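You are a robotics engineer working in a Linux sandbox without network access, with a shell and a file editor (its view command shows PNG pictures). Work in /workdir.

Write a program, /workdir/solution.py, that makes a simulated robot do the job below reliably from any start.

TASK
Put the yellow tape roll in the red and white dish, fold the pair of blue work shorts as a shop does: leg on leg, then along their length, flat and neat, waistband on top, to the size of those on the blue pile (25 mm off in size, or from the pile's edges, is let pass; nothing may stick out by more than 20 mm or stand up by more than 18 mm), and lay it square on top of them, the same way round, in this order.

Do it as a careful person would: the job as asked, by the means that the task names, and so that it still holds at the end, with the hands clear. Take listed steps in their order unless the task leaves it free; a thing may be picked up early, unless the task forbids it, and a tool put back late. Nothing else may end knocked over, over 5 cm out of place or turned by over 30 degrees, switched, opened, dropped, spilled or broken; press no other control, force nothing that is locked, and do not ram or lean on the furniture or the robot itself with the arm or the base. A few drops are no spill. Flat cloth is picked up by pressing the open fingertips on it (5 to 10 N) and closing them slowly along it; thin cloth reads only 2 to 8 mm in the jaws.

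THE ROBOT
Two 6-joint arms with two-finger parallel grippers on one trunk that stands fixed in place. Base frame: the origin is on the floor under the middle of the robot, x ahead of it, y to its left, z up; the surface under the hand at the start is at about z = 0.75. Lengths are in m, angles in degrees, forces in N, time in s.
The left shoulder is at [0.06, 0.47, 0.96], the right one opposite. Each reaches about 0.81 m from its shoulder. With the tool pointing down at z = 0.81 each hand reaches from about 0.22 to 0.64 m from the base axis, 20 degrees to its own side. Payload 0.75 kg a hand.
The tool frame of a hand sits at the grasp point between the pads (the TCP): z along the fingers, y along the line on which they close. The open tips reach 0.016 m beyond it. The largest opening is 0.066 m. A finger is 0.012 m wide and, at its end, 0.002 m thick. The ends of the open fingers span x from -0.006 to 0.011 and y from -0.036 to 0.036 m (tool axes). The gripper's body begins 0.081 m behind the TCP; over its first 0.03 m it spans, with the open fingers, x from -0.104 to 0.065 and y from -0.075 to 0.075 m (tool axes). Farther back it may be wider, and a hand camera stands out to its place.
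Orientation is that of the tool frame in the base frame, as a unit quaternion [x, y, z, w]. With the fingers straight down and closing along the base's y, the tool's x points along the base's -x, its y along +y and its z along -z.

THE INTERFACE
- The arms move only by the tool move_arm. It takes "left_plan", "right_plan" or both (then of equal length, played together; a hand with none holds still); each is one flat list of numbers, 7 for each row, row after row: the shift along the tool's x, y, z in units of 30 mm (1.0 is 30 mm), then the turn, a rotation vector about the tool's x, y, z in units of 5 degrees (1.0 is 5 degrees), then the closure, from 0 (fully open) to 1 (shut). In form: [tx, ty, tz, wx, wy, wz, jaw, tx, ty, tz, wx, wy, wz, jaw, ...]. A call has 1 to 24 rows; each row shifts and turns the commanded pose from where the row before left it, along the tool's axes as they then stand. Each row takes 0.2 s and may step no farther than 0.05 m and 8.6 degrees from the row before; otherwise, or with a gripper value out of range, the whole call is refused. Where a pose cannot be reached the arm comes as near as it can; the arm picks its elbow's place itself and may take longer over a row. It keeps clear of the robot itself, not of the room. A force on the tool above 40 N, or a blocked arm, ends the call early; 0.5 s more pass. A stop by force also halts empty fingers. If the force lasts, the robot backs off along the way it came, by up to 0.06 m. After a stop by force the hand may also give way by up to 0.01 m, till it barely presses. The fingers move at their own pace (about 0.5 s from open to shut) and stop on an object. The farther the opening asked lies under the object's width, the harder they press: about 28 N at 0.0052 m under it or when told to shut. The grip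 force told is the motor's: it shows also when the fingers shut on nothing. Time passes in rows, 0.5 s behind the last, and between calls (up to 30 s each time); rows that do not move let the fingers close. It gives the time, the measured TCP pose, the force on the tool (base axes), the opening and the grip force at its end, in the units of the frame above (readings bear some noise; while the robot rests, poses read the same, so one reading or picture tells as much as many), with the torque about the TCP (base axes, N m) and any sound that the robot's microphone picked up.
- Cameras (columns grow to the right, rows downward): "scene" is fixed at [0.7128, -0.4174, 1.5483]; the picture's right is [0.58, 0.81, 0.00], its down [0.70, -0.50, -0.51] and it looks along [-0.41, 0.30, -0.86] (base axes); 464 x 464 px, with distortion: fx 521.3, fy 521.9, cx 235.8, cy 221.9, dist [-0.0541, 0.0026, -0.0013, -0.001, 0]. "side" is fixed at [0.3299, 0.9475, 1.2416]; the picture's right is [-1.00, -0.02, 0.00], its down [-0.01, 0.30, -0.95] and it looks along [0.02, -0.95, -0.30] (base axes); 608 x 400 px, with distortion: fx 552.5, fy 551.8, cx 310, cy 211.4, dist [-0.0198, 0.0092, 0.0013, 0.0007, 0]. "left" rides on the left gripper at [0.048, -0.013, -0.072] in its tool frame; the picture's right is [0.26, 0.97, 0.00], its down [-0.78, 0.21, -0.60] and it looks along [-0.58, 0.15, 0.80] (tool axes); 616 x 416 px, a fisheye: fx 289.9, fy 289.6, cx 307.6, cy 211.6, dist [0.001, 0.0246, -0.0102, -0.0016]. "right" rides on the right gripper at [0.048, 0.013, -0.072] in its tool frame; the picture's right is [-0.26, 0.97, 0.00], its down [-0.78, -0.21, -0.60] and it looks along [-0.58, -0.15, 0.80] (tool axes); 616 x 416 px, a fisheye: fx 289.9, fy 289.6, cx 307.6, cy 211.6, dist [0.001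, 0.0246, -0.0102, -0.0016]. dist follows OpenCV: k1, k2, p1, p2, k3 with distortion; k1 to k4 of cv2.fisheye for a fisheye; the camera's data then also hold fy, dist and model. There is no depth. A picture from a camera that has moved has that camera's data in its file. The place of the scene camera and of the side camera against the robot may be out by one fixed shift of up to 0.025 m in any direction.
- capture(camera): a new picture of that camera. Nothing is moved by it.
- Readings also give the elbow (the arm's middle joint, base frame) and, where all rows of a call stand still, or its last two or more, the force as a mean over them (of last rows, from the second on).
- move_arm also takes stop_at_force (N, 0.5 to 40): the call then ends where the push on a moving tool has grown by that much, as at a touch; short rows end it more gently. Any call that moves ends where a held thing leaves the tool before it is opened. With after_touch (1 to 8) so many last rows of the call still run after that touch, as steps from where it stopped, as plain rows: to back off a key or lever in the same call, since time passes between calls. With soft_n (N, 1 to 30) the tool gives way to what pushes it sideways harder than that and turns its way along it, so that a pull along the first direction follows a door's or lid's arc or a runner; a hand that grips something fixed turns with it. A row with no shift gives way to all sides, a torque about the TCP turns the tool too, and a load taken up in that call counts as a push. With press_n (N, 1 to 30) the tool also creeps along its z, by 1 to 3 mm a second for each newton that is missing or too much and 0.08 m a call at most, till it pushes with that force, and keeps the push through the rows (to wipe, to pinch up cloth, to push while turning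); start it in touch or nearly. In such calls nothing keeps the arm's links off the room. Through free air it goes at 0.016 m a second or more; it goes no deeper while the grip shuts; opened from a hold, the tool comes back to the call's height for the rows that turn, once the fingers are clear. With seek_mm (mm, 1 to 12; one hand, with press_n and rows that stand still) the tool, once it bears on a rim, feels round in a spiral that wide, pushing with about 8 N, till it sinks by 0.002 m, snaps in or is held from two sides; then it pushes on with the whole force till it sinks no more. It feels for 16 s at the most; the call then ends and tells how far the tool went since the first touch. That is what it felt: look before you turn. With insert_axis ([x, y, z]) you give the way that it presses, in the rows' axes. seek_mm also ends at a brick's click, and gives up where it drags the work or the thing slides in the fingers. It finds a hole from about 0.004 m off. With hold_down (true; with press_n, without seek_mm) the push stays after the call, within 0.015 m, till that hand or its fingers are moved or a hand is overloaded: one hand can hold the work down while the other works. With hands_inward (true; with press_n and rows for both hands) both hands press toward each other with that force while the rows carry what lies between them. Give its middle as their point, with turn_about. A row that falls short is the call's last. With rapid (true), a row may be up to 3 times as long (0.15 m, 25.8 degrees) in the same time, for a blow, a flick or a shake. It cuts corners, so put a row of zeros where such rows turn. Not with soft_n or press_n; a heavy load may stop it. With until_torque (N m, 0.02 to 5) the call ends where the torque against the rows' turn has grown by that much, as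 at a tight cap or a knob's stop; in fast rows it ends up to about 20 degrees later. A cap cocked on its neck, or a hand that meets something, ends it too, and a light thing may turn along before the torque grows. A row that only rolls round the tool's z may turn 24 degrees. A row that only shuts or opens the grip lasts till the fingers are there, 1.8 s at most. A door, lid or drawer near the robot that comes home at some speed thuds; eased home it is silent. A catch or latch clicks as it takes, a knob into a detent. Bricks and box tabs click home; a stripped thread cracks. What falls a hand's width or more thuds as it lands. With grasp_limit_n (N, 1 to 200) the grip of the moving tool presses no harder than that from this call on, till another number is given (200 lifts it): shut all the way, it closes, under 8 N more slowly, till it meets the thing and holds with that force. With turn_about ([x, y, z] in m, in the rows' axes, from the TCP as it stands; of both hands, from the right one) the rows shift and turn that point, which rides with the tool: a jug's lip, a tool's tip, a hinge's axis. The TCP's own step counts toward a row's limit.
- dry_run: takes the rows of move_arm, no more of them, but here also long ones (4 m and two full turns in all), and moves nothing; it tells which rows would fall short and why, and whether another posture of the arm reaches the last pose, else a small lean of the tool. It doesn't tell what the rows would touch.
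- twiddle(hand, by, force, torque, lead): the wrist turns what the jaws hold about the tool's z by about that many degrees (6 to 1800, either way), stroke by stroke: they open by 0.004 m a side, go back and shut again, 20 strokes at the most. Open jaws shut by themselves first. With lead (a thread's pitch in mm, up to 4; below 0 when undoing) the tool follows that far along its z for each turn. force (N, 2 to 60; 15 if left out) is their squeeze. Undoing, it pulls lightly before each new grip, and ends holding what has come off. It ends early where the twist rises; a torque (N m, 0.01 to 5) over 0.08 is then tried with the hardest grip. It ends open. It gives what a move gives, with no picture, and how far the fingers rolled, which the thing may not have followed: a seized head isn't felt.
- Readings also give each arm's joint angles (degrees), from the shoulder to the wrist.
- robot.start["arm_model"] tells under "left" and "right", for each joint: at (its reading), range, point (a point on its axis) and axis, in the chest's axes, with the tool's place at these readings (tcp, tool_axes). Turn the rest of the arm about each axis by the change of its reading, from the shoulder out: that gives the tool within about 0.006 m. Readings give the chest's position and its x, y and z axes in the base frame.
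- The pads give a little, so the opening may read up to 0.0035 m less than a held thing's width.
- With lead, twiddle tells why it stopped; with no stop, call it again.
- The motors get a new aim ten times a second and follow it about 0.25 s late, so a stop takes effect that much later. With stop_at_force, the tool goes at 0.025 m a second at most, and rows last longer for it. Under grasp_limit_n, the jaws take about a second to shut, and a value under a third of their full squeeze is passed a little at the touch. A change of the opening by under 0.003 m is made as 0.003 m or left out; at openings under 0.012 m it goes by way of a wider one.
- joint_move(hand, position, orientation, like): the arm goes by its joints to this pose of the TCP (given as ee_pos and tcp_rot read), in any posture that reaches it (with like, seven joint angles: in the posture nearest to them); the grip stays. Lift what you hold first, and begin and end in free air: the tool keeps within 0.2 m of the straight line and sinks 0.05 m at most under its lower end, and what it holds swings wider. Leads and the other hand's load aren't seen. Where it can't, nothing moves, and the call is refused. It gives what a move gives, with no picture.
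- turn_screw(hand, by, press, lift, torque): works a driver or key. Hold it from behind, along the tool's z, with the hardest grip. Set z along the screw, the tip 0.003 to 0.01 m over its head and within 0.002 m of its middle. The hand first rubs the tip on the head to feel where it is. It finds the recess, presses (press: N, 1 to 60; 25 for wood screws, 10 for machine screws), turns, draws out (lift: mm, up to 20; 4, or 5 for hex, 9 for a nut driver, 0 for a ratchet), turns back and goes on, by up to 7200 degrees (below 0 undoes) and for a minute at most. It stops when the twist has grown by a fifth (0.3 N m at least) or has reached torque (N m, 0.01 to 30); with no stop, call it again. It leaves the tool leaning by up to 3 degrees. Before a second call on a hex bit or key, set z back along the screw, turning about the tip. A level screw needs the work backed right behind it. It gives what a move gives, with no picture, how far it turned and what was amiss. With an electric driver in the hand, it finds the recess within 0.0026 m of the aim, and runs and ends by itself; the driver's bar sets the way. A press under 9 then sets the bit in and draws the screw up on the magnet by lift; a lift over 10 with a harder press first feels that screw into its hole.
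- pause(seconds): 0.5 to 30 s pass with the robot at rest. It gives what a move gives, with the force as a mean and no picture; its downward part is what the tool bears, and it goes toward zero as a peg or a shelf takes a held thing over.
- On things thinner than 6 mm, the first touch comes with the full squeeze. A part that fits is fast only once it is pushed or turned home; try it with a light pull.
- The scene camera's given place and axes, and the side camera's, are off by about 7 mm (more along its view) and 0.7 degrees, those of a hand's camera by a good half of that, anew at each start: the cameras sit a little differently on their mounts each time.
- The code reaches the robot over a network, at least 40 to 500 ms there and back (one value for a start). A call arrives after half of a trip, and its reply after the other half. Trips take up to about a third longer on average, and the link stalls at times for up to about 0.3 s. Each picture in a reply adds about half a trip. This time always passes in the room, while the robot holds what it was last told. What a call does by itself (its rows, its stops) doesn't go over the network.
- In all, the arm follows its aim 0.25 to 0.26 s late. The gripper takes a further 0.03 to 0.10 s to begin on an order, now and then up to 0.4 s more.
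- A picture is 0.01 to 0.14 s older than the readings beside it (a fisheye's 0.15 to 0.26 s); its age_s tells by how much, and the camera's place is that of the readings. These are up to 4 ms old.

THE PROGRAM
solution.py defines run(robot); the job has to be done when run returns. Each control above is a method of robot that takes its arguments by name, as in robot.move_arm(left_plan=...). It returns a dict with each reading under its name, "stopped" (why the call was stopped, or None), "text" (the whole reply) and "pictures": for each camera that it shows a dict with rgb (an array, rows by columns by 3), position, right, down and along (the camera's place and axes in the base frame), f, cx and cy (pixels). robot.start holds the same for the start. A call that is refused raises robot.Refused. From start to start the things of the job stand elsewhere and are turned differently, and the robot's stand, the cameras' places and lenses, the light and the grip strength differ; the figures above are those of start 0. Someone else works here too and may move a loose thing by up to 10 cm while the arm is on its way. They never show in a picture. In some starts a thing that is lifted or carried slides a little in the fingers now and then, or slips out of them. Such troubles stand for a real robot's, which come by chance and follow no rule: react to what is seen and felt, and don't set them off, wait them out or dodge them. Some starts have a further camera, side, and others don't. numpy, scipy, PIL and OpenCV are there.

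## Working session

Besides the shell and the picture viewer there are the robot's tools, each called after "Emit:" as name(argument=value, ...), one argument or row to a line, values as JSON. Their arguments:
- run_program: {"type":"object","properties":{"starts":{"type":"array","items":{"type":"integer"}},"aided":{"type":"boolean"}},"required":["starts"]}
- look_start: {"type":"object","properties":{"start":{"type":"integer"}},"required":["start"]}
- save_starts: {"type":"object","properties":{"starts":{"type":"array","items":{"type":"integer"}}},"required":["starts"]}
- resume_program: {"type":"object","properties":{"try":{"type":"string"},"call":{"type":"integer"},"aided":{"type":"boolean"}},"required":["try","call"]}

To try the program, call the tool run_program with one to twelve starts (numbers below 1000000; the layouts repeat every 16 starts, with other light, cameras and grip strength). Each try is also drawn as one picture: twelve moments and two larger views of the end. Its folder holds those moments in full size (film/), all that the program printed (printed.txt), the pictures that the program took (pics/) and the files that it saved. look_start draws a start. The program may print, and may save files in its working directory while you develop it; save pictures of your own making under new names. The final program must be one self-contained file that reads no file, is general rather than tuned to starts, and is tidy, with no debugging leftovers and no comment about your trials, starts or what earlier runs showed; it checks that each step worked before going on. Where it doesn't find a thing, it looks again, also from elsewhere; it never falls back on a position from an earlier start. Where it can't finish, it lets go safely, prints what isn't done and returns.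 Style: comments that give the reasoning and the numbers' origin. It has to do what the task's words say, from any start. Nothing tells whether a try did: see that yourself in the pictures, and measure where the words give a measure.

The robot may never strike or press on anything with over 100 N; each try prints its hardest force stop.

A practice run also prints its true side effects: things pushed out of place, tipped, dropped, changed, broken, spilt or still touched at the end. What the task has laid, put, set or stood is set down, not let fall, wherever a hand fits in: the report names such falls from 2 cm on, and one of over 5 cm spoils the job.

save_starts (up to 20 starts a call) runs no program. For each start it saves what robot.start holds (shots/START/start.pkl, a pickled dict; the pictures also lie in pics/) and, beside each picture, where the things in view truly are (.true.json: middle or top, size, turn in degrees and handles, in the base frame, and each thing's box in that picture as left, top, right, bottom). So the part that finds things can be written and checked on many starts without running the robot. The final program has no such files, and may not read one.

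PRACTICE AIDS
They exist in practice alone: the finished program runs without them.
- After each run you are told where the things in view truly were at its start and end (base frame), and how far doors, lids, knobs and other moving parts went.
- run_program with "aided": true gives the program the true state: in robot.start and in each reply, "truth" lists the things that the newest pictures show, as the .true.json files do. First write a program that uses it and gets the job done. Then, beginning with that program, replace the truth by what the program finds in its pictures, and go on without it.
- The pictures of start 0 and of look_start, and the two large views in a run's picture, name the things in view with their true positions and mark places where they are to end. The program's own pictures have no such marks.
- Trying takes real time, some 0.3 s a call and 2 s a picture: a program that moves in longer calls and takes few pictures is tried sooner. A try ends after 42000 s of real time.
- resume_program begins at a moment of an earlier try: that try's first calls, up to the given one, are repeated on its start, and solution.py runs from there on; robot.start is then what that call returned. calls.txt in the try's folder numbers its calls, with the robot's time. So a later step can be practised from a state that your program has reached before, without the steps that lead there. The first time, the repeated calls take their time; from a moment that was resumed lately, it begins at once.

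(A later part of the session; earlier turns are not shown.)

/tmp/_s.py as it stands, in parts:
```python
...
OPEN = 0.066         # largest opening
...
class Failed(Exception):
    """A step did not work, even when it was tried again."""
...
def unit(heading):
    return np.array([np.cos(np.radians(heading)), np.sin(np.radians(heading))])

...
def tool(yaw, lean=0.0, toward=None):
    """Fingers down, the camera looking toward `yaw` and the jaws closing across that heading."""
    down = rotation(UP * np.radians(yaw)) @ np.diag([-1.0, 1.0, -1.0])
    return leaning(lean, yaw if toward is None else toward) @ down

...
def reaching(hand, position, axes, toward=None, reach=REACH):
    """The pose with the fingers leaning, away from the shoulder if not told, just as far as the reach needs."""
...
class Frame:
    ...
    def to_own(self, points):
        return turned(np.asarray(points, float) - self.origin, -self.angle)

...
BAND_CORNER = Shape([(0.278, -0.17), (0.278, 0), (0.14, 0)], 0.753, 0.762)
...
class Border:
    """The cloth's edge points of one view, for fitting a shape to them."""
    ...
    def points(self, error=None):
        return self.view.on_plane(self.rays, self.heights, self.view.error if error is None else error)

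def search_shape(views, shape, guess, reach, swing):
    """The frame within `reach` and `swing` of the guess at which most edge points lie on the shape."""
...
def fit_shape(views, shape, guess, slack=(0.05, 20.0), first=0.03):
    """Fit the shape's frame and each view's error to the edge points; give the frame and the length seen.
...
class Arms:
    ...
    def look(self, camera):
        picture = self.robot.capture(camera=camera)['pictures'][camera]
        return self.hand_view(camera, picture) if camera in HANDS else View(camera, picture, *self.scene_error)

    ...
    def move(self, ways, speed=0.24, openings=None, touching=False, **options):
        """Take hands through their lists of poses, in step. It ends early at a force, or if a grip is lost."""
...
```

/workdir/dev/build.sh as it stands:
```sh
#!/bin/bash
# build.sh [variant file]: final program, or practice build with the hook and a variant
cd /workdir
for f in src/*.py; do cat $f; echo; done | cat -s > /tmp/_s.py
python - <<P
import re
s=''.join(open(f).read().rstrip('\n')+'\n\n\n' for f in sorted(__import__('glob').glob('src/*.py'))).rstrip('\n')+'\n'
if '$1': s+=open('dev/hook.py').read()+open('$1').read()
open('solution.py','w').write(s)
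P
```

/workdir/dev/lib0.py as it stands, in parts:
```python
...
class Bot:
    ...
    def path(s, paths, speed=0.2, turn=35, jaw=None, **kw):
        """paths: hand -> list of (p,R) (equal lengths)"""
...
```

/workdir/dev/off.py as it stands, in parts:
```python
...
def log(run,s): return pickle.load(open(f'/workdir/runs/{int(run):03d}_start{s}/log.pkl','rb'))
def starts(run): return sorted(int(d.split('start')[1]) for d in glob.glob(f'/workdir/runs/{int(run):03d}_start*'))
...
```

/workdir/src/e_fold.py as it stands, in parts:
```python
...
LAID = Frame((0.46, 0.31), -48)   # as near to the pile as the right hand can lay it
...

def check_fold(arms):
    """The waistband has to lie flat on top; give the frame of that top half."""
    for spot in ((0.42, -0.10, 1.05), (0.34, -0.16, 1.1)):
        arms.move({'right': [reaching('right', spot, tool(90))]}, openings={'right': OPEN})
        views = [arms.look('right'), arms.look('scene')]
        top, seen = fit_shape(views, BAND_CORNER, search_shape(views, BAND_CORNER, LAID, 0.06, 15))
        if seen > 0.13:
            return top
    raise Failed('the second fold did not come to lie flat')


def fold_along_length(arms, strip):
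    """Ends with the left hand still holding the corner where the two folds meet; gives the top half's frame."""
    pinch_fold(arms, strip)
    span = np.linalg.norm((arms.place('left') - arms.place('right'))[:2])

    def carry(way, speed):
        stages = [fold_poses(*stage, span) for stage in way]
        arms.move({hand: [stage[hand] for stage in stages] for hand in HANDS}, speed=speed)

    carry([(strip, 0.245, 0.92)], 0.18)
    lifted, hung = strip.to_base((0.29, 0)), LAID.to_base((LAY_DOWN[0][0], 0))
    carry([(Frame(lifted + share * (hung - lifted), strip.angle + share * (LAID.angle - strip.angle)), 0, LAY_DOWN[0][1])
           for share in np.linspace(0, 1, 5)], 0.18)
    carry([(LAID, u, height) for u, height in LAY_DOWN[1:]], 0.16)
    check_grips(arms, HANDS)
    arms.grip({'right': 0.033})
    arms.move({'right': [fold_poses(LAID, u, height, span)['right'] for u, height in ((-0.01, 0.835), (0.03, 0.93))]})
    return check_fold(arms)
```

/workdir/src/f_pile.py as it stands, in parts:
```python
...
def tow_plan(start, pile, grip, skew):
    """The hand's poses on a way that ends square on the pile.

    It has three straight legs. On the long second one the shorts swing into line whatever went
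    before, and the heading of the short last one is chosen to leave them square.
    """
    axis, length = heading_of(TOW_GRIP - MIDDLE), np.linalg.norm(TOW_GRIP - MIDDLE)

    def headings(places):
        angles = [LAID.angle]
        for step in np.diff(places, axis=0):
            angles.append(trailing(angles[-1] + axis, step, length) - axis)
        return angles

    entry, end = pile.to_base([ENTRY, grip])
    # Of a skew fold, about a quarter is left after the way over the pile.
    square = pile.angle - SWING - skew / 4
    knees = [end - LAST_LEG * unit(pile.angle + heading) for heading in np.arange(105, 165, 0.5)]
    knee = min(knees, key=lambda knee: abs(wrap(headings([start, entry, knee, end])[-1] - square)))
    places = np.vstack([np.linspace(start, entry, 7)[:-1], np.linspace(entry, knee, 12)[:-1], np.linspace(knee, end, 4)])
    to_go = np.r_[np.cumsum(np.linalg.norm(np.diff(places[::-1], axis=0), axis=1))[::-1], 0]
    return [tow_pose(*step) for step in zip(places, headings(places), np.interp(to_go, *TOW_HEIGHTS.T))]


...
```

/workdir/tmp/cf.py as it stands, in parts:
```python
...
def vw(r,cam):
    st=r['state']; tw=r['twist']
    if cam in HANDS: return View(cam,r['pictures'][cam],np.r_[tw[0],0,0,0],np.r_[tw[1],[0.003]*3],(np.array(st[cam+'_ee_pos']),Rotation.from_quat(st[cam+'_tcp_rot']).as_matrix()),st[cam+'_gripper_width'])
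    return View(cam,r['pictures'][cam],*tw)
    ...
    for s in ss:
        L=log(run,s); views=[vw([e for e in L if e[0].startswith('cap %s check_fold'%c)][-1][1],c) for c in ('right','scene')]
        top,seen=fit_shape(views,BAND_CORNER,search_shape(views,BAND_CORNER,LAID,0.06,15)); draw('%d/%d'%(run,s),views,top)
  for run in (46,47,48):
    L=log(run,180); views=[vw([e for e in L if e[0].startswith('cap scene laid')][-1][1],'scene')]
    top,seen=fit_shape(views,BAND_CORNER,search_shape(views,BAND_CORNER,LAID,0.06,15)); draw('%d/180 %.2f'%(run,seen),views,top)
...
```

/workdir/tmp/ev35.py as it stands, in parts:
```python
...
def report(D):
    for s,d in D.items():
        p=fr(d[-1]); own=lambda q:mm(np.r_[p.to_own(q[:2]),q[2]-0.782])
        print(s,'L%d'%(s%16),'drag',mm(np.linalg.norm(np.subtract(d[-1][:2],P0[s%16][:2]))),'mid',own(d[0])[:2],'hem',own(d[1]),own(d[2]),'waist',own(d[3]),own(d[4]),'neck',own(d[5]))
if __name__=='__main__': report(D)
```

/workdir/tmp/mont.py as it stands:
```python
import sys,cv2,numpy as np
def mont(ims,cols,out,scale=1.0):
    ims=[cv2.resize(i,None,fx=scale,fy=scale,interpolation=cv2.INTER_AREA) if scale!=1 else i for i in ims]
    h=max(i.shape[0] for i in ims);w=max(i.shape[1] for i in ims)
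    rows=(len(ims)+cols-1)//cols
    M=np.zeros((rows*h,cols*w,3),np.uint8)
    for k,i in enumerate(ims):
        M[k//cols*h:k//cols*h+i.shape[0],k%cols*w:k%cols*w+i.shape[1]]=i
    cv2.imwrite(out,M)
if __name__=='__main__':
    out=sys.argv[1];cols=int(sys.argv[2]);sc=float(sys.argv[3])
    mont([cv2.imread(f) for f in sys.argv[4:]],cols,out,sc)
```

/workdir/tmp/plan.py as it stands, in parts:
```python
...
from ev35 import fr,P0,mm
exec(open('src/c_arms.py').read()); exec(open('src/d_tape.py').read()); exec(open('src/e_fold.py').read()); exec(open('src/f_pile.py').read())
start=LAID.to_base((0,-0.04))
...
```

View /workdir/tmp/m.png

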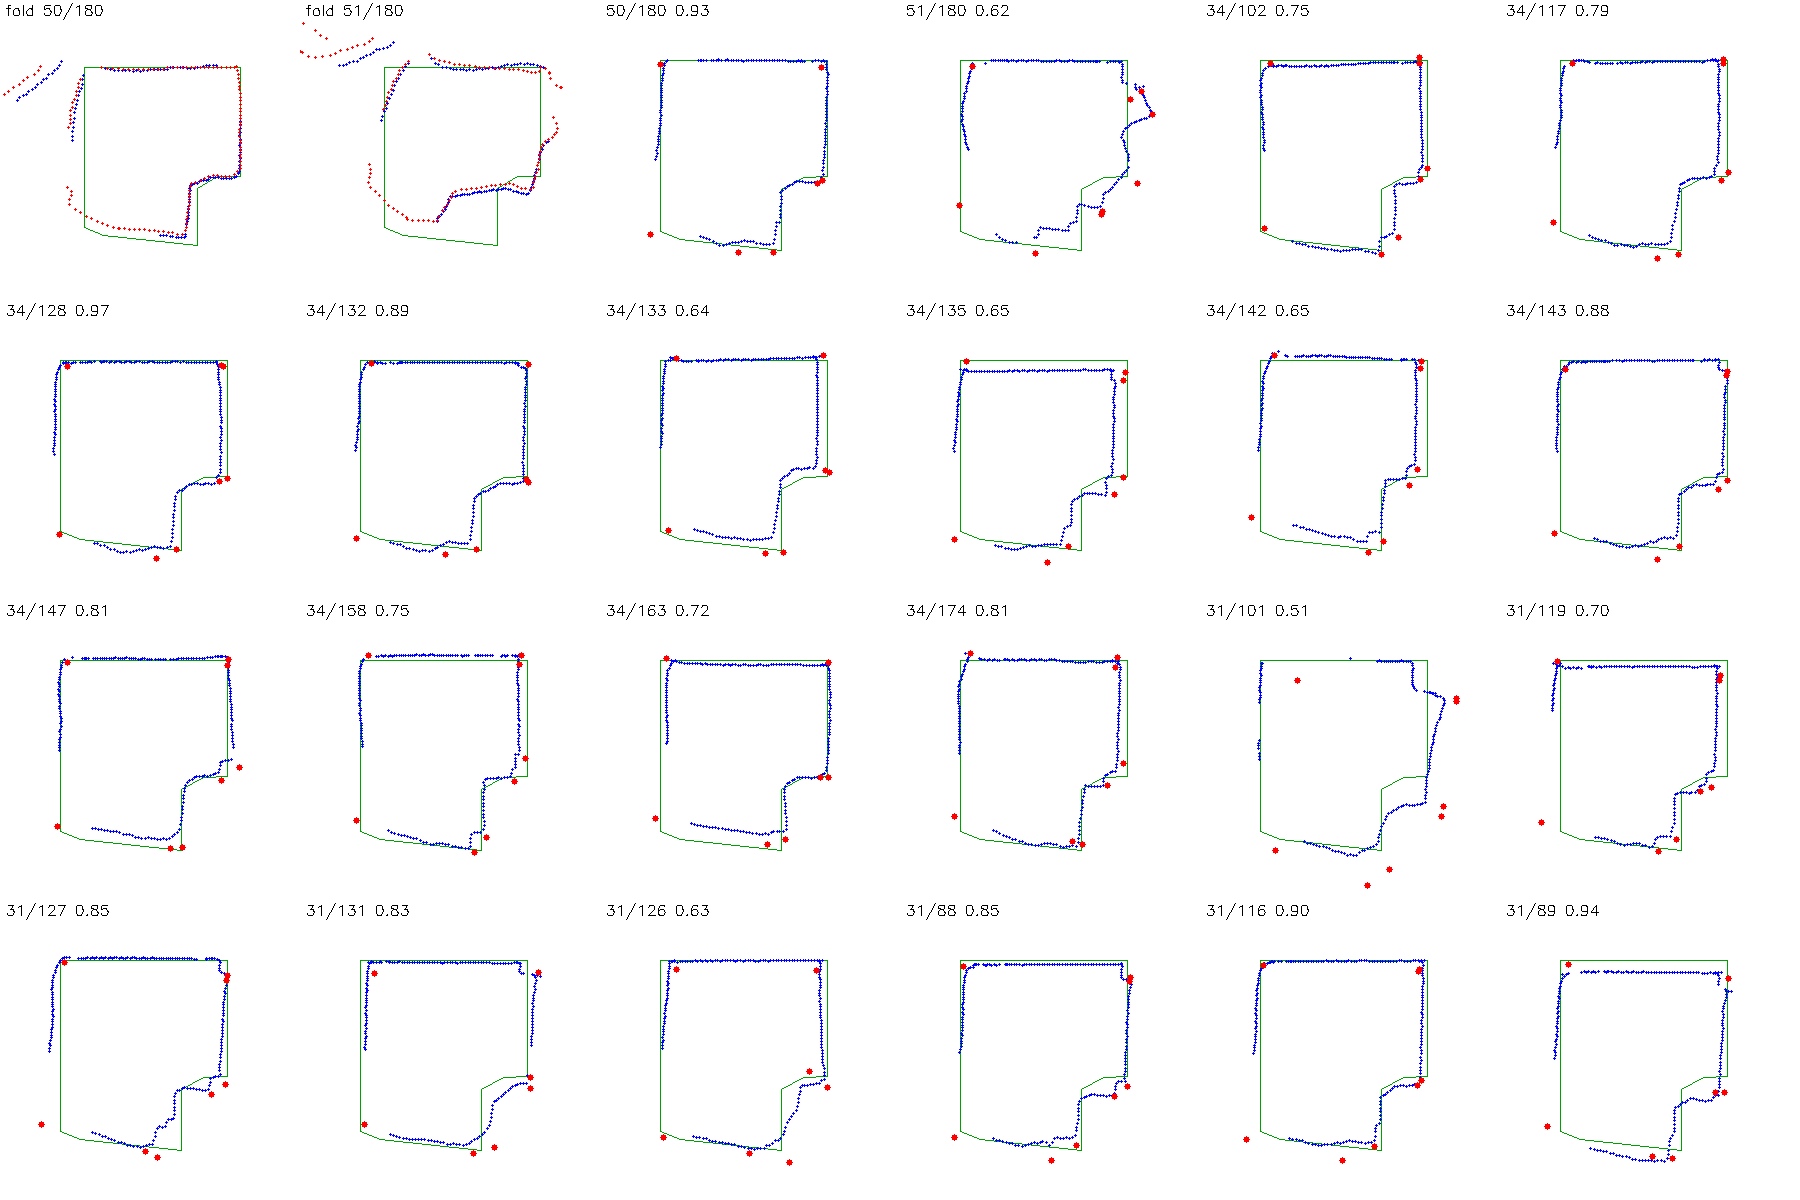

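```bash
cd /workdir; python3 - <<'E'
p='src/e_fold.py'; s=open(p).read()
old=s[s.index("def check_fold("):s.index("def fold_along_length(")]
new='''def leg_slipped(views, top):
    """Beside the waistband the hems show 0.2 m from the fold; a leg that swung loose leaves them far short of that."""
    borders = [Border(view, BAND_CORNER) for view in views]
    u, v = top.to_own(np.concatenate([border.points() for border in borders])).T
    facing = np.concatenate([border.normals for border in borders]) @ unit(top.angle) > 0.6
    hems = u[facing & (-0.305 < v) & (v < -0.235)]
    return len(hems) > 4 and hems.max() < 0.145


def check_fold(arms):
    """The waistband has to lie flat on top of both legs; give the frame of that top half."""
    for spot in ((0.42, -0.10, 1.05), (0.34, -0.16, 1.1)):
        arms.move({'right': [reaching('right', spot, tool(90))]}, openings={'right': OPEN})
        views = [arms.look('right'), arms.look('scene')]
        top, seen = fit_shape(views, BAND_CORNER, search_shape(views, BAND_CORNER, LAID, 0.06, 15))
        if seen > 0.13 and not leg_slipped(views, top):
            return top
    raise Failed('the second fold did not come to lie flat and even')


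'''
s=s.replace(old,new); open(p,'w').write(s)
p='src/f_pile.py'; s=open(p).read()
s=s.replace("    # Of a skew fold, about a quarter is left after the way over the pile.\n","    # A skew fold leaves the whole heap turned its way, by about a quarter of that angle.\n")
open(p,'w').write(s)
E
cat > tmp/ls.py <<'E'
import sys,re; sys.path.insert(0,'dev'); sys.path.insert(0,'tmp')
from cf import *
s=open('src/e_fold.py').read(); src=s[s.index('def leg_slipped'):s.index('def check_fold')]
exec(src); exec(src.replace('leg_slipped','detail').replace('len(hems) > 4 and hems.max() < 0.145','len(hems), round(1000*hems.max(initial=0))'))
def last(L,t): return [e for e in L if e[0].startswith(t)][-1][1]
for run in (27,29,30,31,34,46,47,48,50,51):
    out=[]
    for s in starts(run):
        try:
            L=log(run,s)
            views=[vw(last(L,'cap scene laid'),'scene')] if run in (46,47,48) else [vw(last(L,'cap %s check_fold'%c),c) for c in ('right','scene')]
        except Exception as e: continue
        top,seen=fit_shape(views,BAND_CORNER,search_shape(views,BAND_CORNER,LAID,0.06,15))
        out.append('%d:%d/%d%s'%(s,*detail(views,top),'!' if leg_slipped(views,top) else ''))
    print(run,*out)
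E
python3 tmp/ls.py
```

```text
27 67:16/183 68:23/191 69:25/189 70:22/202 71:15/191 72:25/180 74:19/206 75:26/189 76:23/185 77:20/214 78:24/209
29 79:20/190 80:17/182 82:26/191 83:23/165 84:21/161 87:16/192 90:21/209 91:26/186 92:17/180 93:17/180 94:18/208 97:15/214
30 85:23/180 95:15/185 96:25/193 99:19/196 100:20/187 103:21/185 108:20/165 109:18/188 110:22/210 111:24/169 115:22/168 124:17/182
31 86:19/214 88:13/189 89:18/183 98:20/214 101:19/192 112:18/185 113:18/215 116:18/191 119:13/215 126:24/221 127:19/150 131:16/211
34 102:23/214 117:19/184 128:21/189 132:18/177 133:22/191 135:7/177 142:25/213 143:15/192 147:17/176 158:21/197 163:18/197 174:23/194
46 180:7/142!
47 180:8/181
48 180:9/89!
50 180:23/188
51 180:15/117!
```

```bash
cd /workdir; sed -i 's/hems.max() < 0.145/hems.max() < 0.135/' src/e_fold.py; dev/build.sh; python3 dev/mock.py 0 7 2>&1 | grep -v "hands starts\|left platform" | tail -5 | cut -c1-160; python3 -m pyflakes solution.py 2>&1 | head; python3 -c "import ast;ast.parse(open('solution.py').read())"; diff tmp/solution_044.py solution.py; cp solution.py tmp/solution_052.py; rm -rf tmp/src_052; cp -r src tmp/src_052
```

```text
Not done: laying them square on the pile. Reason: cloth shows beyond the edges of the pile.
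0 185s; Not done: laying them square on the pile. Reason: cloth shows beyond the edges of the pile.
7 185s; 
python3.13: No module named pyflakes
1026a1027
> CARRY_SLACK = 0.004               # the arms err by this much, and a taut fold draws the inner leg out of the jaws
1035,1036c1036,1040
< def fold_poses(frame, u, height):
<     return {hand: reaching(hand, frame.at(u, v, height), fold_axes(hand, frame.angle)) for hand, (_, v) in FOLD_GRIPS.items()}
---
> def fold_poses(frame, u, height, span):
>     """Both hands on the fold, which is `span` long between them."""
>     left = FOLD_GRIPS['left'][1]
>     right = left - span + (CARRY_SLACK if height > 0.9 else 0)
>     return {hand: reaching(hand, frame.at(u, v, height), fold_axes(hand, frame.angle)) for hand, v in zip(HANDS, (left, right))}
1074a1079,1087
> def leg_slipped(views, top):
>     """Beside the waistband the hems show 0.2 m from the fold; a leg that swung loose leaves them far short of that."""
>     borders = [Border(view, BAND_CORNER) for view in views]
>     u, v = top.to_own(np.concatenate([border.points() for border in borders])).T
>     facing = np.concatenate([border.normals for border in borders]) @ unit(top.angle) > 0.6
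>     hems = u[facing & (-0.305 < v) & (v < -0.235)]
>     return len(hems) > 4 and hems.max() < 0.135
> 
> 
1076c1089
<     """The waistband has to lie flat on top; give the frame of that top half."""
---
>     """The waistband has to lie flat on top of both legs; give the frame of that top half."""
1081c1094
<         if seen > 0.13:
---
>         if seen > 0.13 and not leg_slipped(views, top):
1083c1096
<     raise Failed('the second fold did not come to lie flat')
---
>     raise Failed('the second fold did not come to lie flat and even')
1089c1102,1108
<     top = LAY_DOWN[0][1]
---
>     span = np.linalg.norm((arms.place('left') - arms.place('right'))[:2])
> 
>     def carry(way, speed):
>         stages = [fold_poses(*stage, span) for stage in way]
>         arms.move({hand: [stage[hand] for stage in stages] for hand in HANDS}, speed=speed)
> 
>     carry([(strip, 0.245, 0.92)], 0.18)
1091,1096c1110,1112
<     arms.move({hand: [pose] for hand, pose in fold_poses(strip, 0.245, 0.92).items()}, speed=0.18)
<     stages = [fold_poses(Frame(lifted + share * (hung - lifted), strip.angle + share * (LAID.angle - strip.angle)), 0, top)
<               for share in np.linspace(0, 1, 5)]
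<     arms.move({hand: [stage[hand] for stage in stages] for hand in HANDS}, speed=0.18)
<     stages = [fold_poses(LAID, u, height) for u, height in LAY_DOWN[1:]]
<     arms.move({hand: [stage[hand] for stage in stages] for hand in HANDS}, speed=0.16)
---
>     carry([(Frame(lifted + share * (hung - lifted), strip.angle + share * (LAID.angle - strip.angle)), 0, LAY_DOWN[0][1])
>            for share in np.linspace(0, 1, 5)], 0.18)
>     carry([(LAID, u, height) for u, height in LAY_DOWN[1:]], 0.16)
1099c1115
<     arms.move({'right': [fold_poses(LAID, u, height)['right'] for u, height in ((-0.01, 0.835), (0.03, 0.93))]})
---
>     arms.move({'right': [fold_poses(LAID, u, height, span)['right'] for u, height in ((-0.01, 0.835), (0.03, 0.93))]})
1111a1128
> SWING = 1.2   # lifted over the pile, the shorts swing this much farther than a trailer would
1144,1145c1161,1162
<     # A skew fold turns the top half alone, which is half of the shorts.
<     square = pile.angle - skew / 2
---
>     # A skew fold leaves the whole heap turned its way, by about a quarter of that angle.
>     square = pile.angle - SWING - skew / 4
1172c1189,1192
<     poses = tow_plan(start, pile, grip, top.angle - LAID.angle)
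---
>     # The long line from the grip to the waistband's inner end shows the skew better than the edges do.
>     neck = np.array([FOLDED[:, 0].max(), 0])
>     skew = heading_of(top.to_base(neck) - start) - heading_of(neck - TOW_GRIP) - LAID.angle
>     poses = tow_plan(start, pile, grip, skew)
```

Emit:
run_program(
  starts=[192,193,194,195,196,197,198,199,200,201,202,203],
)

```text
start 192: the program ran to its end; ended at 198 s after 140 calls; force stops 0; side effects: none; picture: runs/052_start192/film.png
truly, at the start (base frame, m): yellow tape roll middle [0.468, -0.373, 0.759], turned -129.0 degrees; pocket dish top [0.302, -0.403, 0.758], turned -93.0 degrees; pair of blue work shorts middle [0.461, 0.02, 0.753], its own corners (two of the hem, then the upper outer ends) [[0.223, 0.337, 0.756], [0.223, -0.297, 0.756], [0.703, -0.178, 0.757], [0.702, 0.214, 0.761]], the middle of its top edge [0.703, 0.02, 0.752], 100% lying open; red and white dish middle [0.302, -0.403, 0.767], turned -93.0 degrees
truly, at the end (base frame, m): yellow tape roll middle [0.294, -0.404, 0.767], turned -126.0 degrees; pocket dish top [0.302, -0.403, 0.758], turned -93.0 degrees; pair of blue work shorts middle [0.337, 0.551, 0.79], its own corners (two of the hem, then the upper outer ends) [[0.381, 0.367, 0.778], [0.413, 0.38, 0.787], [0.494, 0.501, 0.786], [0.485, 0.485, 0.795]], the middle of its top edge [0.492, 0.68, 0.798], 32% lying open; folded pair of blue work shorts middle [0.358, 0.531, 0.774], turned -88.0 degrees; folded pair of blue work shorts middle [0.352, 0.524, 0.758], turned -91.0 degrees; red and white dish middle [0.302, -0.403, 0.767], turned -93.0 degrees
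The tape roll is in the dish and the shorts lie folded on the pile.

start 193: the program ran to its end; ended at 222 s after 160 calls; force stops 0; side effects: none; picture: runs/052_start193/film.png
truly, at the start (base frame, m): yellow tape roll middle [0.492, -0.317, 0.759], turned -62.0 degrees; pocket dish top [0.304, -0.387, 0.758], turned -103.0 degrees; pair of blue work shorts middle [0.461, 0.02, 0.753], its own corners (two of the hem, then the upper outer ends) [[0.223, 0.337, 0.756], [0.223, -0.297, 0.756], [0.703, -0.178, 0.757], [0.702, 0.214, 0.761]], the middle of its top edge [0.703, 0.02, 0.752], 100% lying open; red and white dish middle [0.304, -0.387, 0.767], turned -103.0 degrees
truly, at the end (base frame, m): yellow tape roll middle [0.295, -0.391, 0.767], turned -59.0 degrees; pocket dish top [0.304, -0.387, 0.758], turned -103.0 degrees; pair of blue work shorts middle [0.378, 0.532, 0.788], its own corners (two of the hem, then the upper outer ends) [[0.425, 0.38, 0.751], [0.462, 0.384, 0.752], [0.518, 0.472, 0.753], [0.513, 0.457, 0.77]], the middle of its top edge [0.533, 0.648, 0.78], 30% lying open; folded pair of blue work shorts middle [0.35, 0.545, 0.774], turned -87.0 degrees; folded pair of blue work shorts middle [0.367, 0.523, 0.758], turned -92.0 degrees; red and white dish middle [0.304, -0.387, 0.767], turned -103.0 degrees
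The tape roll is in the dish and the shorts lie folded on the pile.

start 194: the program ran to its end; ended at 232 s after 137 calls; force stops 0; side effects: none; picture: runs/052_start194/film.png
truly, at the start (base frame, m): yellow tape roll middle [0.426, -0.334, 0.759], turned -81.0 degrees; pocket dish top [0.293, -0.393, 0.758], turned -81.0 degrees; pair of blue work shorts middle [0.461, 0.02, 0.753], its own corners (two of the hem, then the upper outer ends) [[0.223, 0.337, 0.756], [0.223, -0.297, 0.756], [0.703, -0.178, 0.757], [0.702, 0.214, 0.761]], the middle of its top edge [0.703, 0.02, 0.752], 100% lying open; red and white dish middle [0.293, -0.393, 0.767], turned -81.0 degrees
truly, at the end (base frame, m): yellow tape roll middle [0.29, -0.395, 0.767], turned -78.0 degrees; pocket dish top [0.293, -0.393, 0.758], turned -81.0 degrees; pair of blue work shorts middle [0.363, 0.529, 0.79], its own corners (two of the hem, then the upper outer ends) [[0.427, 0.362, 0.783], [0.449, 0.351, 0.764], [0.529, 0.481, 0.782], [0.495, 0.489, 0.802]], the middle of its top edge [0.496, 0.675, 0.785], 33% lying open; folded pair of blue work shorts middle [0.368, 0.515, 0.774], turned -85.0 degrees; folded pair of blue work shorts middle [0.367, 0.506, 0.758], turned -88.0 degrees; red and white dish middle [0.293, -0.393, 0.767], turned -81.0 degrees
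The tape roll is in the dish and the shorts lie folded on the pile.

start 195: the program ran to its end; ended at 210 s after 143 calls; force stops 0; side effects: none; picture: runs/052_start195/film.png
truly, at the start (base frame, m): yellow tape roll middle [0.533, -0.314, 0.759], turned -88.0 degrees; pocket dish top [0.308, -0.374, 0.758], turned -96.0 degrees; pair of blue work shorts middle [0.461, 0.02, 0.753], its own corners (two of the hem, then the upper outer ends) [[0.223, 0.337, 0.756], [0.223, -0.297, 0.756], [0.703, -0.178, 0.757], [0.702, 0.214, 0.761]], the middle of its top edge [0.703, 0.02, 0.752], 100% lying open; red and white dish middle [0.308, -0.374, 0.767], turned -96.0 degrees
truly, at the end (base frame, m): yellow tape roll middle [0.298, -0.375, 0.767], turned -82.0 degrees; pocket dish top [0.308, -0.374, 0.758], turned -96.0 degrees; pair of blue work shorts middle [0.375, 0.533, 0.79], its own corners (two of the hem, then the upper outer ends) [[0.43, 0.352, 0.783], [0.447, 0.363, 0.787], [0.548, 0.497, 0.785], [0.525, 0.476, 0.789]], the middle of its top edge [0.525, 0.669, 0.796], 33% lying open; folded pair of blue work shorts middle [0.395, 0.513, 0.774], turned -87.0 degrees; folded pair of blue work shorts middle [0.39, 0.506, 0.758], turned -90.0 degrees; red and white dish middle [0.308, -0.374, 0.767], turned -96.0 degrees
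The tape roll is in the dish and the shorts lie folded on the pile.

start 196: the program ran to its end; ended at 195 s after 138 calls; force stops 0; side effects: none; picture: runs/052_start196/film.png
truly, at the start (base frame, m): yellow tape roll middle [0.529, -0.353, 0.759], turned -111.0 degrees; pocket dish top [0.298, -0.395, 0.758], turned -80.0 degrees; pair of blue work shorts middle [0.461, 0.02, 0.753], its own corners (two of the hem, then the upper outer ends) [[0.223, 0.337, 0.756], [0.223, -0.297, 0.756], [0.703, -0.178, 0.757], [0.702, 0.215, 0.761]], the middle of its top edge [0.703, 0.02, 0.752], 100% lying open; red and white dish middle [0.298, -0.395, 0.767], turned -80.0 degrees
truly, at the end (base frame, m): yellow tape roll middle [0.288, -0.395, 0.767], turned -105.0 degrees; pocket dish top [0.298, -0.395, 0.758], turned -79.0 degrees; pair of blue work shorts middle [0.383, 0.537, 0.792], its own corners (two of the hem, then the upper outer ends) [[0.393, 0.345, 0.756], [0.516, 0.47, 0.751], [0.562, 0.588, 0.751], [0.463, 0.412, 0.797]], the middle of its top edge [0.468, 0.505, 0.795], 35% lying open; folded pair of blue work shorts middle [0.386, 0.521, 0.774], turned -89.0 degrees; folded pair of blue work shorts middle [0.381, 0.515, 0.758], turned -91.0 degrees; red and white dish middle [0.298, -0.395, 0.767], turned -79.0 degrees
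The tape roll is in the dish and the shorts lie folded on the pile.

start 197: the program ran to its end; ended at 192 s after 142 calls; force stops 0; side effects: none; picture: runs/052_start197/film.png
truly, at the start (base frame, m): yellow tape roll middle [0.545, -0.309, 0.759], turned -59.0 degrees; pocket dish top [0.271, -0.401, 0.758], turned -105.0 degrees; pair of blue work shorts middle [0.461, 0.02, 0.753], its own corners (two of the hem, then the upper outer ends) [[0.223, 0.337, 0.756], [0.223, -0.297, 0.756], [0.703, -0.178, 0.757], [0.702, 0.215, 0.761]], the middle of its top edge [0.703, 0.02, 0.752], 100% lying open; red and white dish middle [0.271, -0.401, 0.767], turned -105.0 degrees
truly, at the end (base frame, m): yellow tape roll middle [0.262, -0.405, 0.767], turned -52.0 degrees; pocket dish top [0.27, -0.401, 0.758], turned -105.0 degrees; pair of blue work shorts middle [0.343, 0.554, 0.79], its own corners (two of the hem, then the upper outer ends) [[0.406, 0.373, 0.774], [0.444, 0.391, 0.785], [0.504, 0.519, 0.787], [0.487, 0.514, 0.796]], the middle of its top edge [0.473, 0.707, 0.792], 33% lying open; folded pair of blue work shorts middle [0.363, 0.531, 0.774], turned -84.0 degrees; folded pair of blue work shorts middle [0.359, 0.523, 0.758], turned -86.0 degrees
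The tape roll is in the dish and the shorts lie folded on the pile.

start 198: the program ran to its end; ended at 206 s after 140 calls; force stops 0; side effects: none; picture: runs/052_start198/film.png
truly, at the start (base frame, m): yellow tape roll middle [0.515, -0.305, 0.759], turned -96.0 degrees; pocket dish top [0.28, -0.403, 0.758], turned -98.0 degrees; pair of blue work shorts middle [0.461, 0.02, 0.753], its own corners (two of the hem, then the upper outer ends) [[0.223, 0.337, 0.756], [0.223, -0.297, 0.756], [0.703, -0.178, 0.757], [0.702, 0.215, 0.761]], the middle of its top edge [0.703, 0.02, 0.752], 100% lying open; red and white dish middle [0.28, -0.403, 0.767], turned -98.0 degrees
truly, at the end (base frame, m): yellow tape roll middle [0.273, -0.407, 0.767], turned -92.0 degrees; pocket dish top [0.28, -0.403, 0.758], turned -98.0 degrees; pair of blue work shorts middle [0.365, 0.564, 0.79], its own corners (two of the hem, then the upper outer ends) [[0.428, 0.375, 0.788], [0.459, 0.394, 0.78], [0.513, 0.517, 0.785], [0.507, 0.51, 0.796]], the middle of its top edge [0.503, 0.705, 0.797], 32% lying open; folded pair of blue work shorts middle [0.373, 0.54, 0.774], turned -89.0 degrees; folded pair of blue work shorts middle [0.367, 0.534, 0.758], turned -92.0 degrees; red and white dish middle [0.28, -0.403, 0.767], turned -98.0 degrees
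The tape roll is in the dish and the shorts lie folded on the pile.

start 199: the program ran to its end; ended at 225 s after 140 calls; force stops 0; side effects: none; picture: runs/052_start199/film.png
truly, at the start (base frame, m): yellow tape roll middle [0.46, -0.39, 0.759], turned -86.0 degrees; pocket dish top [0.28, -0.411, 0.758], turned -102.0 degrees; pair of blue work shorts middle [0.461, 0.02, 0.753], its own corners (two of the hem, then the upper outer ends) [[0.223, 0.337, 0.756], [0.223, -0.297, 0.756], [0.703, -0.178, 0.757], [0.702, 0.215, 0.761]], the middle of its top edge [0.703, 0.02, 0.752], 100% lying open; red and white dish middle [0.28, -0.411, 0.767], turned -102.0 degrees
truly, at the end (base frame, m): yellow tape roll middle [0.275, -0.413, 0.767], turned -82.0 degrees; pocket dish top [0.28, -0.411, 0.758], turned -102.0 degrees; pair of blue work shorts middle [0.337, 0.576, 0.79], its own corners (two of the hem, then the upper outer ends) [[0.387, 0.386, 0.783], [0.418, 0.405, 0.792], [0.493, 0.536, 0.785], [0.486, 0.521, 0.793]], the middle of its top edge [0.481, 0.715, 0.796], 32% lying open; folded pair of blue work shorts middle [0.353, 0.547, 0.774], turned -89.0 degrees; folded pair of blue work shorts middle [0.347, 0.541, 0.758], turned -92.0 degrees
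The tape roll is in the dish and the shorts lie folded on the pile.

start 200: the program ran to its end; ended at 196 s after 137 calls; force stops 0; side effects: none; picture: runs/052_start200/film.png
truly, at the start (base frame, m): yellow tape roll middle [0.447, -0.381, 0.759], turned -121.0 degrees; pocket dish top [0.267, -0.413, 0.758], turned -102.0 degrees; pair of blue work shorts middle [0.461, 0.02, 0.753], its own corners (two of the hem, then the upper outer ends) [[0.223, 0.337, 0.756], [0.223, -0.297, 0.756], [0.703, -0.178, 0.757], [0.702, 0.214, 0.761]], the middle of its top edge [0.703, 0.02, 0.752], 100% lying open; red and white dish middle [0.267, -0.413, 0.767], turned -102.0 degrees
truly, at the end (base frame, m): yellow tape roll middle [0.258, -0.416, 0.767], turned -113.0 degrees; pocket dish top [0.267, -0.414, 0.758], turned -102.0 degrees; pair of blue work shorts middle [0.402, 0.544, 0.79], its own corners (two of the hem, then the upper outer ends) [[0.454, 0.369, 0.785], [0.478, 0.374, 0.787], [0.564, 0.478, 0.786], [0.545, 0.478, 0.799]], the middle of its top edge [0.561, 0.672, 0.79], 32% lying open; folded pair of blue work shorts middle [0.421, 0.521, 0.774], turned -91.0 degrees; folded pair of blue work shorts middle [0.416, 0.515, 0.758], turned -94.0 degrees
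The tape roll is in the dish and the shorts lie folded on the pile.

start 201: the program ran to its end; ended at 191 s after 136 calls; force stops 0; side effects: none; picture: runs/052_start201/film.png
truly, at the start (base frame, m): yellow tape roll middle [0.459, -0.309, 0.759], turned -74.0 degrees; pocket dish top [0.3, -0.409, 0.758], turned -96.0 degrees; pair of blue work shorts middle [0.461, 0.02, 0.753], its own corners (two of the hem, then the upper outer ends) [[0.223, 0.337, 0.756], [0.223, -0.297, 0.756], [0.703, -0.178, 0.757], [0.702, 0.214, 0.761]], the middle of its top edge [0.703, 0.02, 0.752], 100% lying open; red and white dish middle [0.3, -0.409, 0.767], turned -96.0 degrees
truly, at the end (base frame, m): yellow tape roll middle [0.293, -0.414, 0.767], turned -73.0 degrees; pocket dish top [0.3, -0.409, 0.758], turned -96.0 degrees; pair of blue work shorts middle [0.343, 0.574, 0.79], its own corners (two of the hem, then the upper outer ends) [[0.414, 0.4, 0.783], [0.432, 0.412, 0.788], [0.505, 0.53, 0.786], [0.485, 0.507, 0.793]], the middle of its top edge [0.492, 0.701, 0.8], 33% lying open; folded pair of blue work shorts middle [0.362, 0.539, 0.774], turned -89.0 degrees; folded pair of blue work shorts middle [0.356, 0.532, 0.758], turned -92.0 degrees; red and white dish middle [0.3, -0.409, 0.767], turned -96.0 degrees
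The tape roll is in the dish and the shorts lie folded on the pile.

start 202: the program ran to its end; ended at 224 s after 141 calls; force stops 0; side effects: none; picture: runs/052_start202/film.png
truly, at the start (base frame, m): yellow tape roll middle [0.472, -0.365, 0.759], turned -118.0 degrees; pocket dish top [0.277, -0.418, 0.758], turned -84.0 degrees; pair of blue work shorts middle [0.461, 0.02, 0.753], its own corners (two of the hem, then the upper outer ends) [[0.223, 0.337, 0.756], [0.223, -0.297, 0.756], [0.703, -0.178, 0.757], [0.702, 0.215, 0.761]], the middle of its top edge [0.703, 0.02, 0.752], 100% lying open; red and white dish middle [0.277, -0.418, 0.767], turned -84.0 degrees
truly, at the end (base frame, m): yellow tape roll middle [0.273, -0.423, 0.767], turned -116.0 degrees; pocket dish top [0.277, -0.418, 0.758], turned -84.0 degrees; pair of blue work shorts middle [0.439, 0.542, 0.791], its own corners (two of the hem, then the upper outer ends) [[0.497, 0.374, 0.784], [0.531, 0.379, 0.789], [0.587, 0.467, 0.787], [0.567, 0.463, 0.796]], the middle of its top edge [0.6, 0.652, 0.801], 31% lying open; folded pair of blue work shorts middle [0.463, 0.52, 0.774], turned -90.0 degrees; folded pair of blue work shorts middle [0.457, 0.514, 0.758], turned -92.0 degrees
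The tape roll is in the dish and the shorts lie folded on the pile.

start 203: the program ran to its end; ended at 189 s after 138 calls; force stops 0; side effects: none; picture: runs/052_start203/film.png
truly, at the start (base frame, m): yellow tape roll middle [0.499, -0.321, 0.759], turned -73.0 degrees; pocket dish top [0.301, -0.389, 0.758], turned -126.0 degrees; pair of blue work shorts middle [0.461, 0.02, 0.753], its own corners (two of the hem, then the upper outer ends) [[0.223, 0.337, 0.756], [0.223, -0.297, 0.756], [0.703, -0.178, 0.757], [0.702, 0.214, 0.761]], the middle of its top edge [0.703, 0.02, 0.752], 100% lying open; red and white dish middle [0.301, -0.389, 0.767], turned -126.0 degrees
truly, at the end (base frame, m): yellow tape roll middle [0.295, -0.393, 0.767], turned -75.0 degrees; pocket dish top [0.301, -0.389, 0.758], turned -126.0 degrees; pair of blue work shorts middle [0.413, 0.593, 0.79], its own corners (two of the hem, then the upper outer ends) [[0.477, 0.423, 0.783], [0.511, 0.432, 0.784], [0.566, 0.527, 0.784], [0.546, 0.527, 0.796]], the middle of its top edge [0.561, 0.721, 0.792], 32% lying open; folded pair of blue work shorts middle [0.423, 0.557, 0.773], turned -86.0 degrees; folded pair of blue work shorts middle [0.447, 0.53, 0.758], turned -96.0 degrees; red and white dish middle [0.301, -0.389, 0.767], turned -126.0 degrees
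The tape roll is in the dish and the shorts lie folded on the pile.
```

```bash
cd /workdir; cat > tmp/ev52.py <<'E'
import sys; sys.path.insert(0,'tmp')
from ev35 import *
D52={192:[(0.337,0.551,0.79),(0.381,0.367,0.778),(0.413,0.38,0.787),(0.494,0.501,0.786),(0.485,0.485,0.795),(0.492,0.68,0.798),(0.358,0.531,-88)],
193:[(0.378,0.532,0.788),(0.425,0.38,0.751),(0.462,0.384,0.752),(0.518,0.472,0.753),(0.513,0.457,0.77),(0.533,0.648,0.78),(0.35,0.545,-87)],
194:[(0.363,0.529,0.79),(0.427,0.362,0.783),(0.449,0.351,0.764),(0.529,0.481,0.782),(0.495,0.489,0.802),(0.496,0.675,0.785),(0.368,0.515,-85)],
195:[(0.375,0.533,0.79),(0.43,0.352,0.783),(0.447,0.363,0.787),(0.548,0.497,0.785),(0.525,0.476,0.789),(0.525,0.669,0.796),(0.395,0.513,-87)],
196:[(0.383,0.537,0.792),(0.393,0.345,0.756),(0.516,0.47,0.751),(0.562,0.588,0.751),(0.463,0.412,0.797),(0.468,0.505,0.795),(0.386,0.521,-89)],
197:[(0.343,0.554,0.79),(0.406,0.373,0.774),(0.444,0.391,0.785),(0.504,0.519,0.787),(0.487,0.514,0.796),(0.473,0.707,0.792),(0.363,0.531,-84)],
198:[(0.365,0.564,0.79),(0.428,0.375,0.788),(0.459,0.394,0.78),(0.513,0.517,0.785),(0.507,0.51,0.796),(0.503,0.705,0.797),(0.373,0.54,-89)],
199:[(0.337,0.576,0.79),(0.387,0.386,0.783),(0.418,0.405,0.792),(0.493,0.536,0.785),(0.486,0.521,0.793),(0.481,0.715,0.796),(0.353,0.547,-89)],
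200:[(0.402,0.544,0.79),(0.454,0.369,0.785),(0.478,0.374,0.787),(0.564,0.478,0.786),(0.545,0.478,0.799),(0.561,0.672,0.79),(0.421,0.521,-91)],
201:[(0.343,0.574,0.79),(0.414,0.4,0.783),(0.432,0.412,0.788),(0.505,0.53,0.786),(0.485,0.507,0.793),(0.492,0.701,0.8),(0.362,0.539,-89)],
202:[(0.439,0.542,0.791),(0.497,0.374,0.784),(0.531,0.379,0.789),(0.587,0.467,0.787),(0.567,0.463,0.796),(0.6,0.652,0.801),(0.463,0.52,-90)],
203:[(0.413,0.593,0.79),(0.477,0.423,0.783),(0.511,0.432,0.784),(0.566,0.527,0.784),(0.546,0.527,0.796),(0.561,0.721,0.792),(0.423,0.557,-86)]}
if __name__=='__main__': report(D52)
E
python3 tmp/ev52.py; ls runs/052_start196 runs/052_start196/pics runs/052_start196/film | tr '\n' ' '; cat runs/052_start196/calls.txt | sed -n 78,112p | tr '\n' ';'; cat tmp/top44.py | head -40
```

```text
192 L0 drag 0 mid [119, -138] hem [156, -323, -4] [189, -311, 5] waist [274, -193, 4] [264, -209, 13] neck [278, -14, 16]
193 L1 drag 49 mid [166, -173] hem [205, -327, -31] [242, -325, -30] waist [303, -240, -29] [297, -255, -12] neck [327, -65, -2]
194 L2 drag 4 mid [135, -144] hem [184, -316, 1] [205, -329, -18] waist [296, -206, 0] [263, -195, 20] neck [280, -10, 3]
195 L3 drag 1 mid [120, -137] hem [166, -321, 1] [183, -311, 5] waist [291, -182, 3] [267, -202, 7] neck [277, -10, 14]
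196 L4 drag 0 mid [136, -142] hem [143, -335, -26] [268, -212, -31] waist [316, -95, -31] [214, -269, 15] neck [221, -176, 13]
197 L5 drag 1 mid [122, -134] hem [165, -320, -8] [205, -306, 3] waist [278, -185, 5] [261, -188, 14] neck [267, 5, 10]
198 L6 drag 0 mid [131, -134] hem [191, -324, 6] [222, -306, -2] waist [279, -184, 3] [272, -191, 14] neck [272, 4, 15]
199 L7 drag 0 mid [124, -129] hem [170, -320, 1] [202, -302, 10] waist [279, -172, 3] [272, -187, 11] neck [270, 7, 14]
200 L8 drag 0 mid [120, -136] hem [175, -310, 3] [199, -304, 5] waist [283, -199, 4] [264, -199, 17] neck [276, -5, 8]
201 L9 drag 0 mid [121, -123] hem [189, -298, 1] [207, -287, 6] waist [282, -170, 4] [261, -193, 11] neck [272, 1, 18]
202 L10 drag 0 mid [115, -136] hem [173, -304, 2] [207, -300, 7] waist [263, -211, 5] [243, -215, 14] neck [276, -26, 19]
203 L11 drag 37 mid [132, -122] hem [184, -296, 1] [218, -289, 2] waist [280, -198, 2] [260, -197, 14] neck [288, -5, 10]
runs/052_start196: calls.txt film film.png pics printed.txt solution.py  runs/052_start196/film: 00_0s.png 01_16s.png 02_28s.png 03_41s.png 04_62s.png 05_75s.png 06_95s.png 07_109s.png 08_134s.png 09_144s.png 10_170s.png 11_195s.png  runs/052_start196/pics: 000_left.json 000_left.png 000_right.json 000_right.png 000_scene.json 000_scene.png 000_side.json 000_side.png 002_left.json 002_left.png 003_right.json 003_right.png 004_scene.json 004_scene.png 006_right.json 006_right.png 007_right.json 007_right.png 009_right.json 009_right.png 011_right.json 011_right.png 020_right.json 020_right.png 026_right.json 026_right.png 027_right.json 027_right.png 030_left.json 030_left.png 031_right.json 031_right.png 032_scene.json 032_scene.png 040_left.json 040_left.png 052_right.json 052_right.png 064_scene.json 064_scene.png 097_left.json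 097_left.png 099_left.json 099_left.png 100_right.json 100_right.png 101_scene.json 101_scene.png 118_right.json 118_right.png 119_scene.json 119_scene.png 124_left.json 124_left.png 163_left.json 163_left.png 78 104.5 s move_arm;79 105.5 s move_arm;80 106.3 s move_arm;81 106.4 s capture;82 108.9 s move_arm;83 109.0 s capture;84 109.1 s capture;85 109.2 s capture;86 111.7 s move_arm;87 112.6 s move_arm;88 113.4 s move_arm;89 114.8 s move_arm;90 117.8 s move_arm;91 118.6 s move_arm;92 119.8 s move_arm;93 121.2 s move_arm;94 126.1 s move_arm;95 129.7 s move_arm;96 130.7 s move_arm;97 132.4 s move_arm;98 134.5 s move_arm;99 134.6 s capture;100 134.7 s capture;101 138.2 s move_arm;102 143.6 s move_arm;103 148.4 s move_arm;104 148.5 s capture;105 149.6 s move_arm;106 150.4 s move_arm;107 152.3 s move_arm;108 153.5 s move_arm;109 156.4 s move_arm;110 158.2 s move_arm;111 159.2 s move_arm;112 160.2 s move_arm;# top-down views of the last left picture, fitted to the heap, with true marks
import sys,glob,json; sys.path.insert(0,'dev'); sys.path.insert(0,'tmp')
from off import *
from mont import mont
from ev35 import fr,D
from ev44 import D44
def load(path):
    p=json.load(open(path[:-4]+'.json')); p['rgb']=cv2.imread(path)[...,::-1].copy(); return p
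def hand_view(path,cam='left',opening=OPEN):
    p=load(path); s=1 if cam=='left' else -1
    C=np.array([[0.26*s,0.97,0],[-0.78,0.21*s,-0.6],[-0.58,0.15*s,0.8]]); U,_,Vt=np.linalg.svd(np.array([p['right'],p['down'],p['along']]).T@C); A=U@Vt
    return View(cam,p,np.zeros(6),[np.radians(4)]*3+[0.004]*3,(np.array(p['position'])-A@[0.048,-0.013*s,-0.072],A),opening),p
def top(run,s,d,z=0.79):
    p=fr(d[-1]); v,pic=hand_view(sorted(glob.glob('runs/%03d_start%d/pics/*left.png'%(run,s)))[-1])
    fit_shape([v],HEAP,p,slack=(0.001,0.1))
    us=np.arange(0.34,-0.06,-0.001); vs=np.arange(0.05,-0.37,-0.001)
    U,V=np.meshgrid(us,vs,indexing='ij'); xy=p.to_base(np.stack([U,V],-1).reshape(-1,2)).reshape(*U.shape,2)
    c,t=v.place(v.error); px=v.pixels((np.dstack([xy,np.full(U.shape,z)])-c)@t).astype(np.float32)
    im=cv2.remap(pic['rgb'][...,::-1].copy(),px[...,0],px[...,1],cv2.INTER_CUBIC)
    im=np.clip(255*(im/255.)**0.7*1.15,0,255).astype(np.uint8)
    to=lambda q:(int((0.05-q[1])*1000),int((0.34-q[0])*1000))
    cv2.rectangle(im,to((0,0)),to((0.278,-0.317)),(0,255,255),1)
    for q in d[1:6]: cv2.circle(im,to(p.to_own(q[:2])),2,(0,0,255),-1)
    cv2.putText(im,'%d'%s,(3,14),0,0.5,(255,255,255),1)
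    return im
if __name__=='__main__': mont([top(44,s,d) for s,d in D44.items()],4,'tmp/m.png')
```

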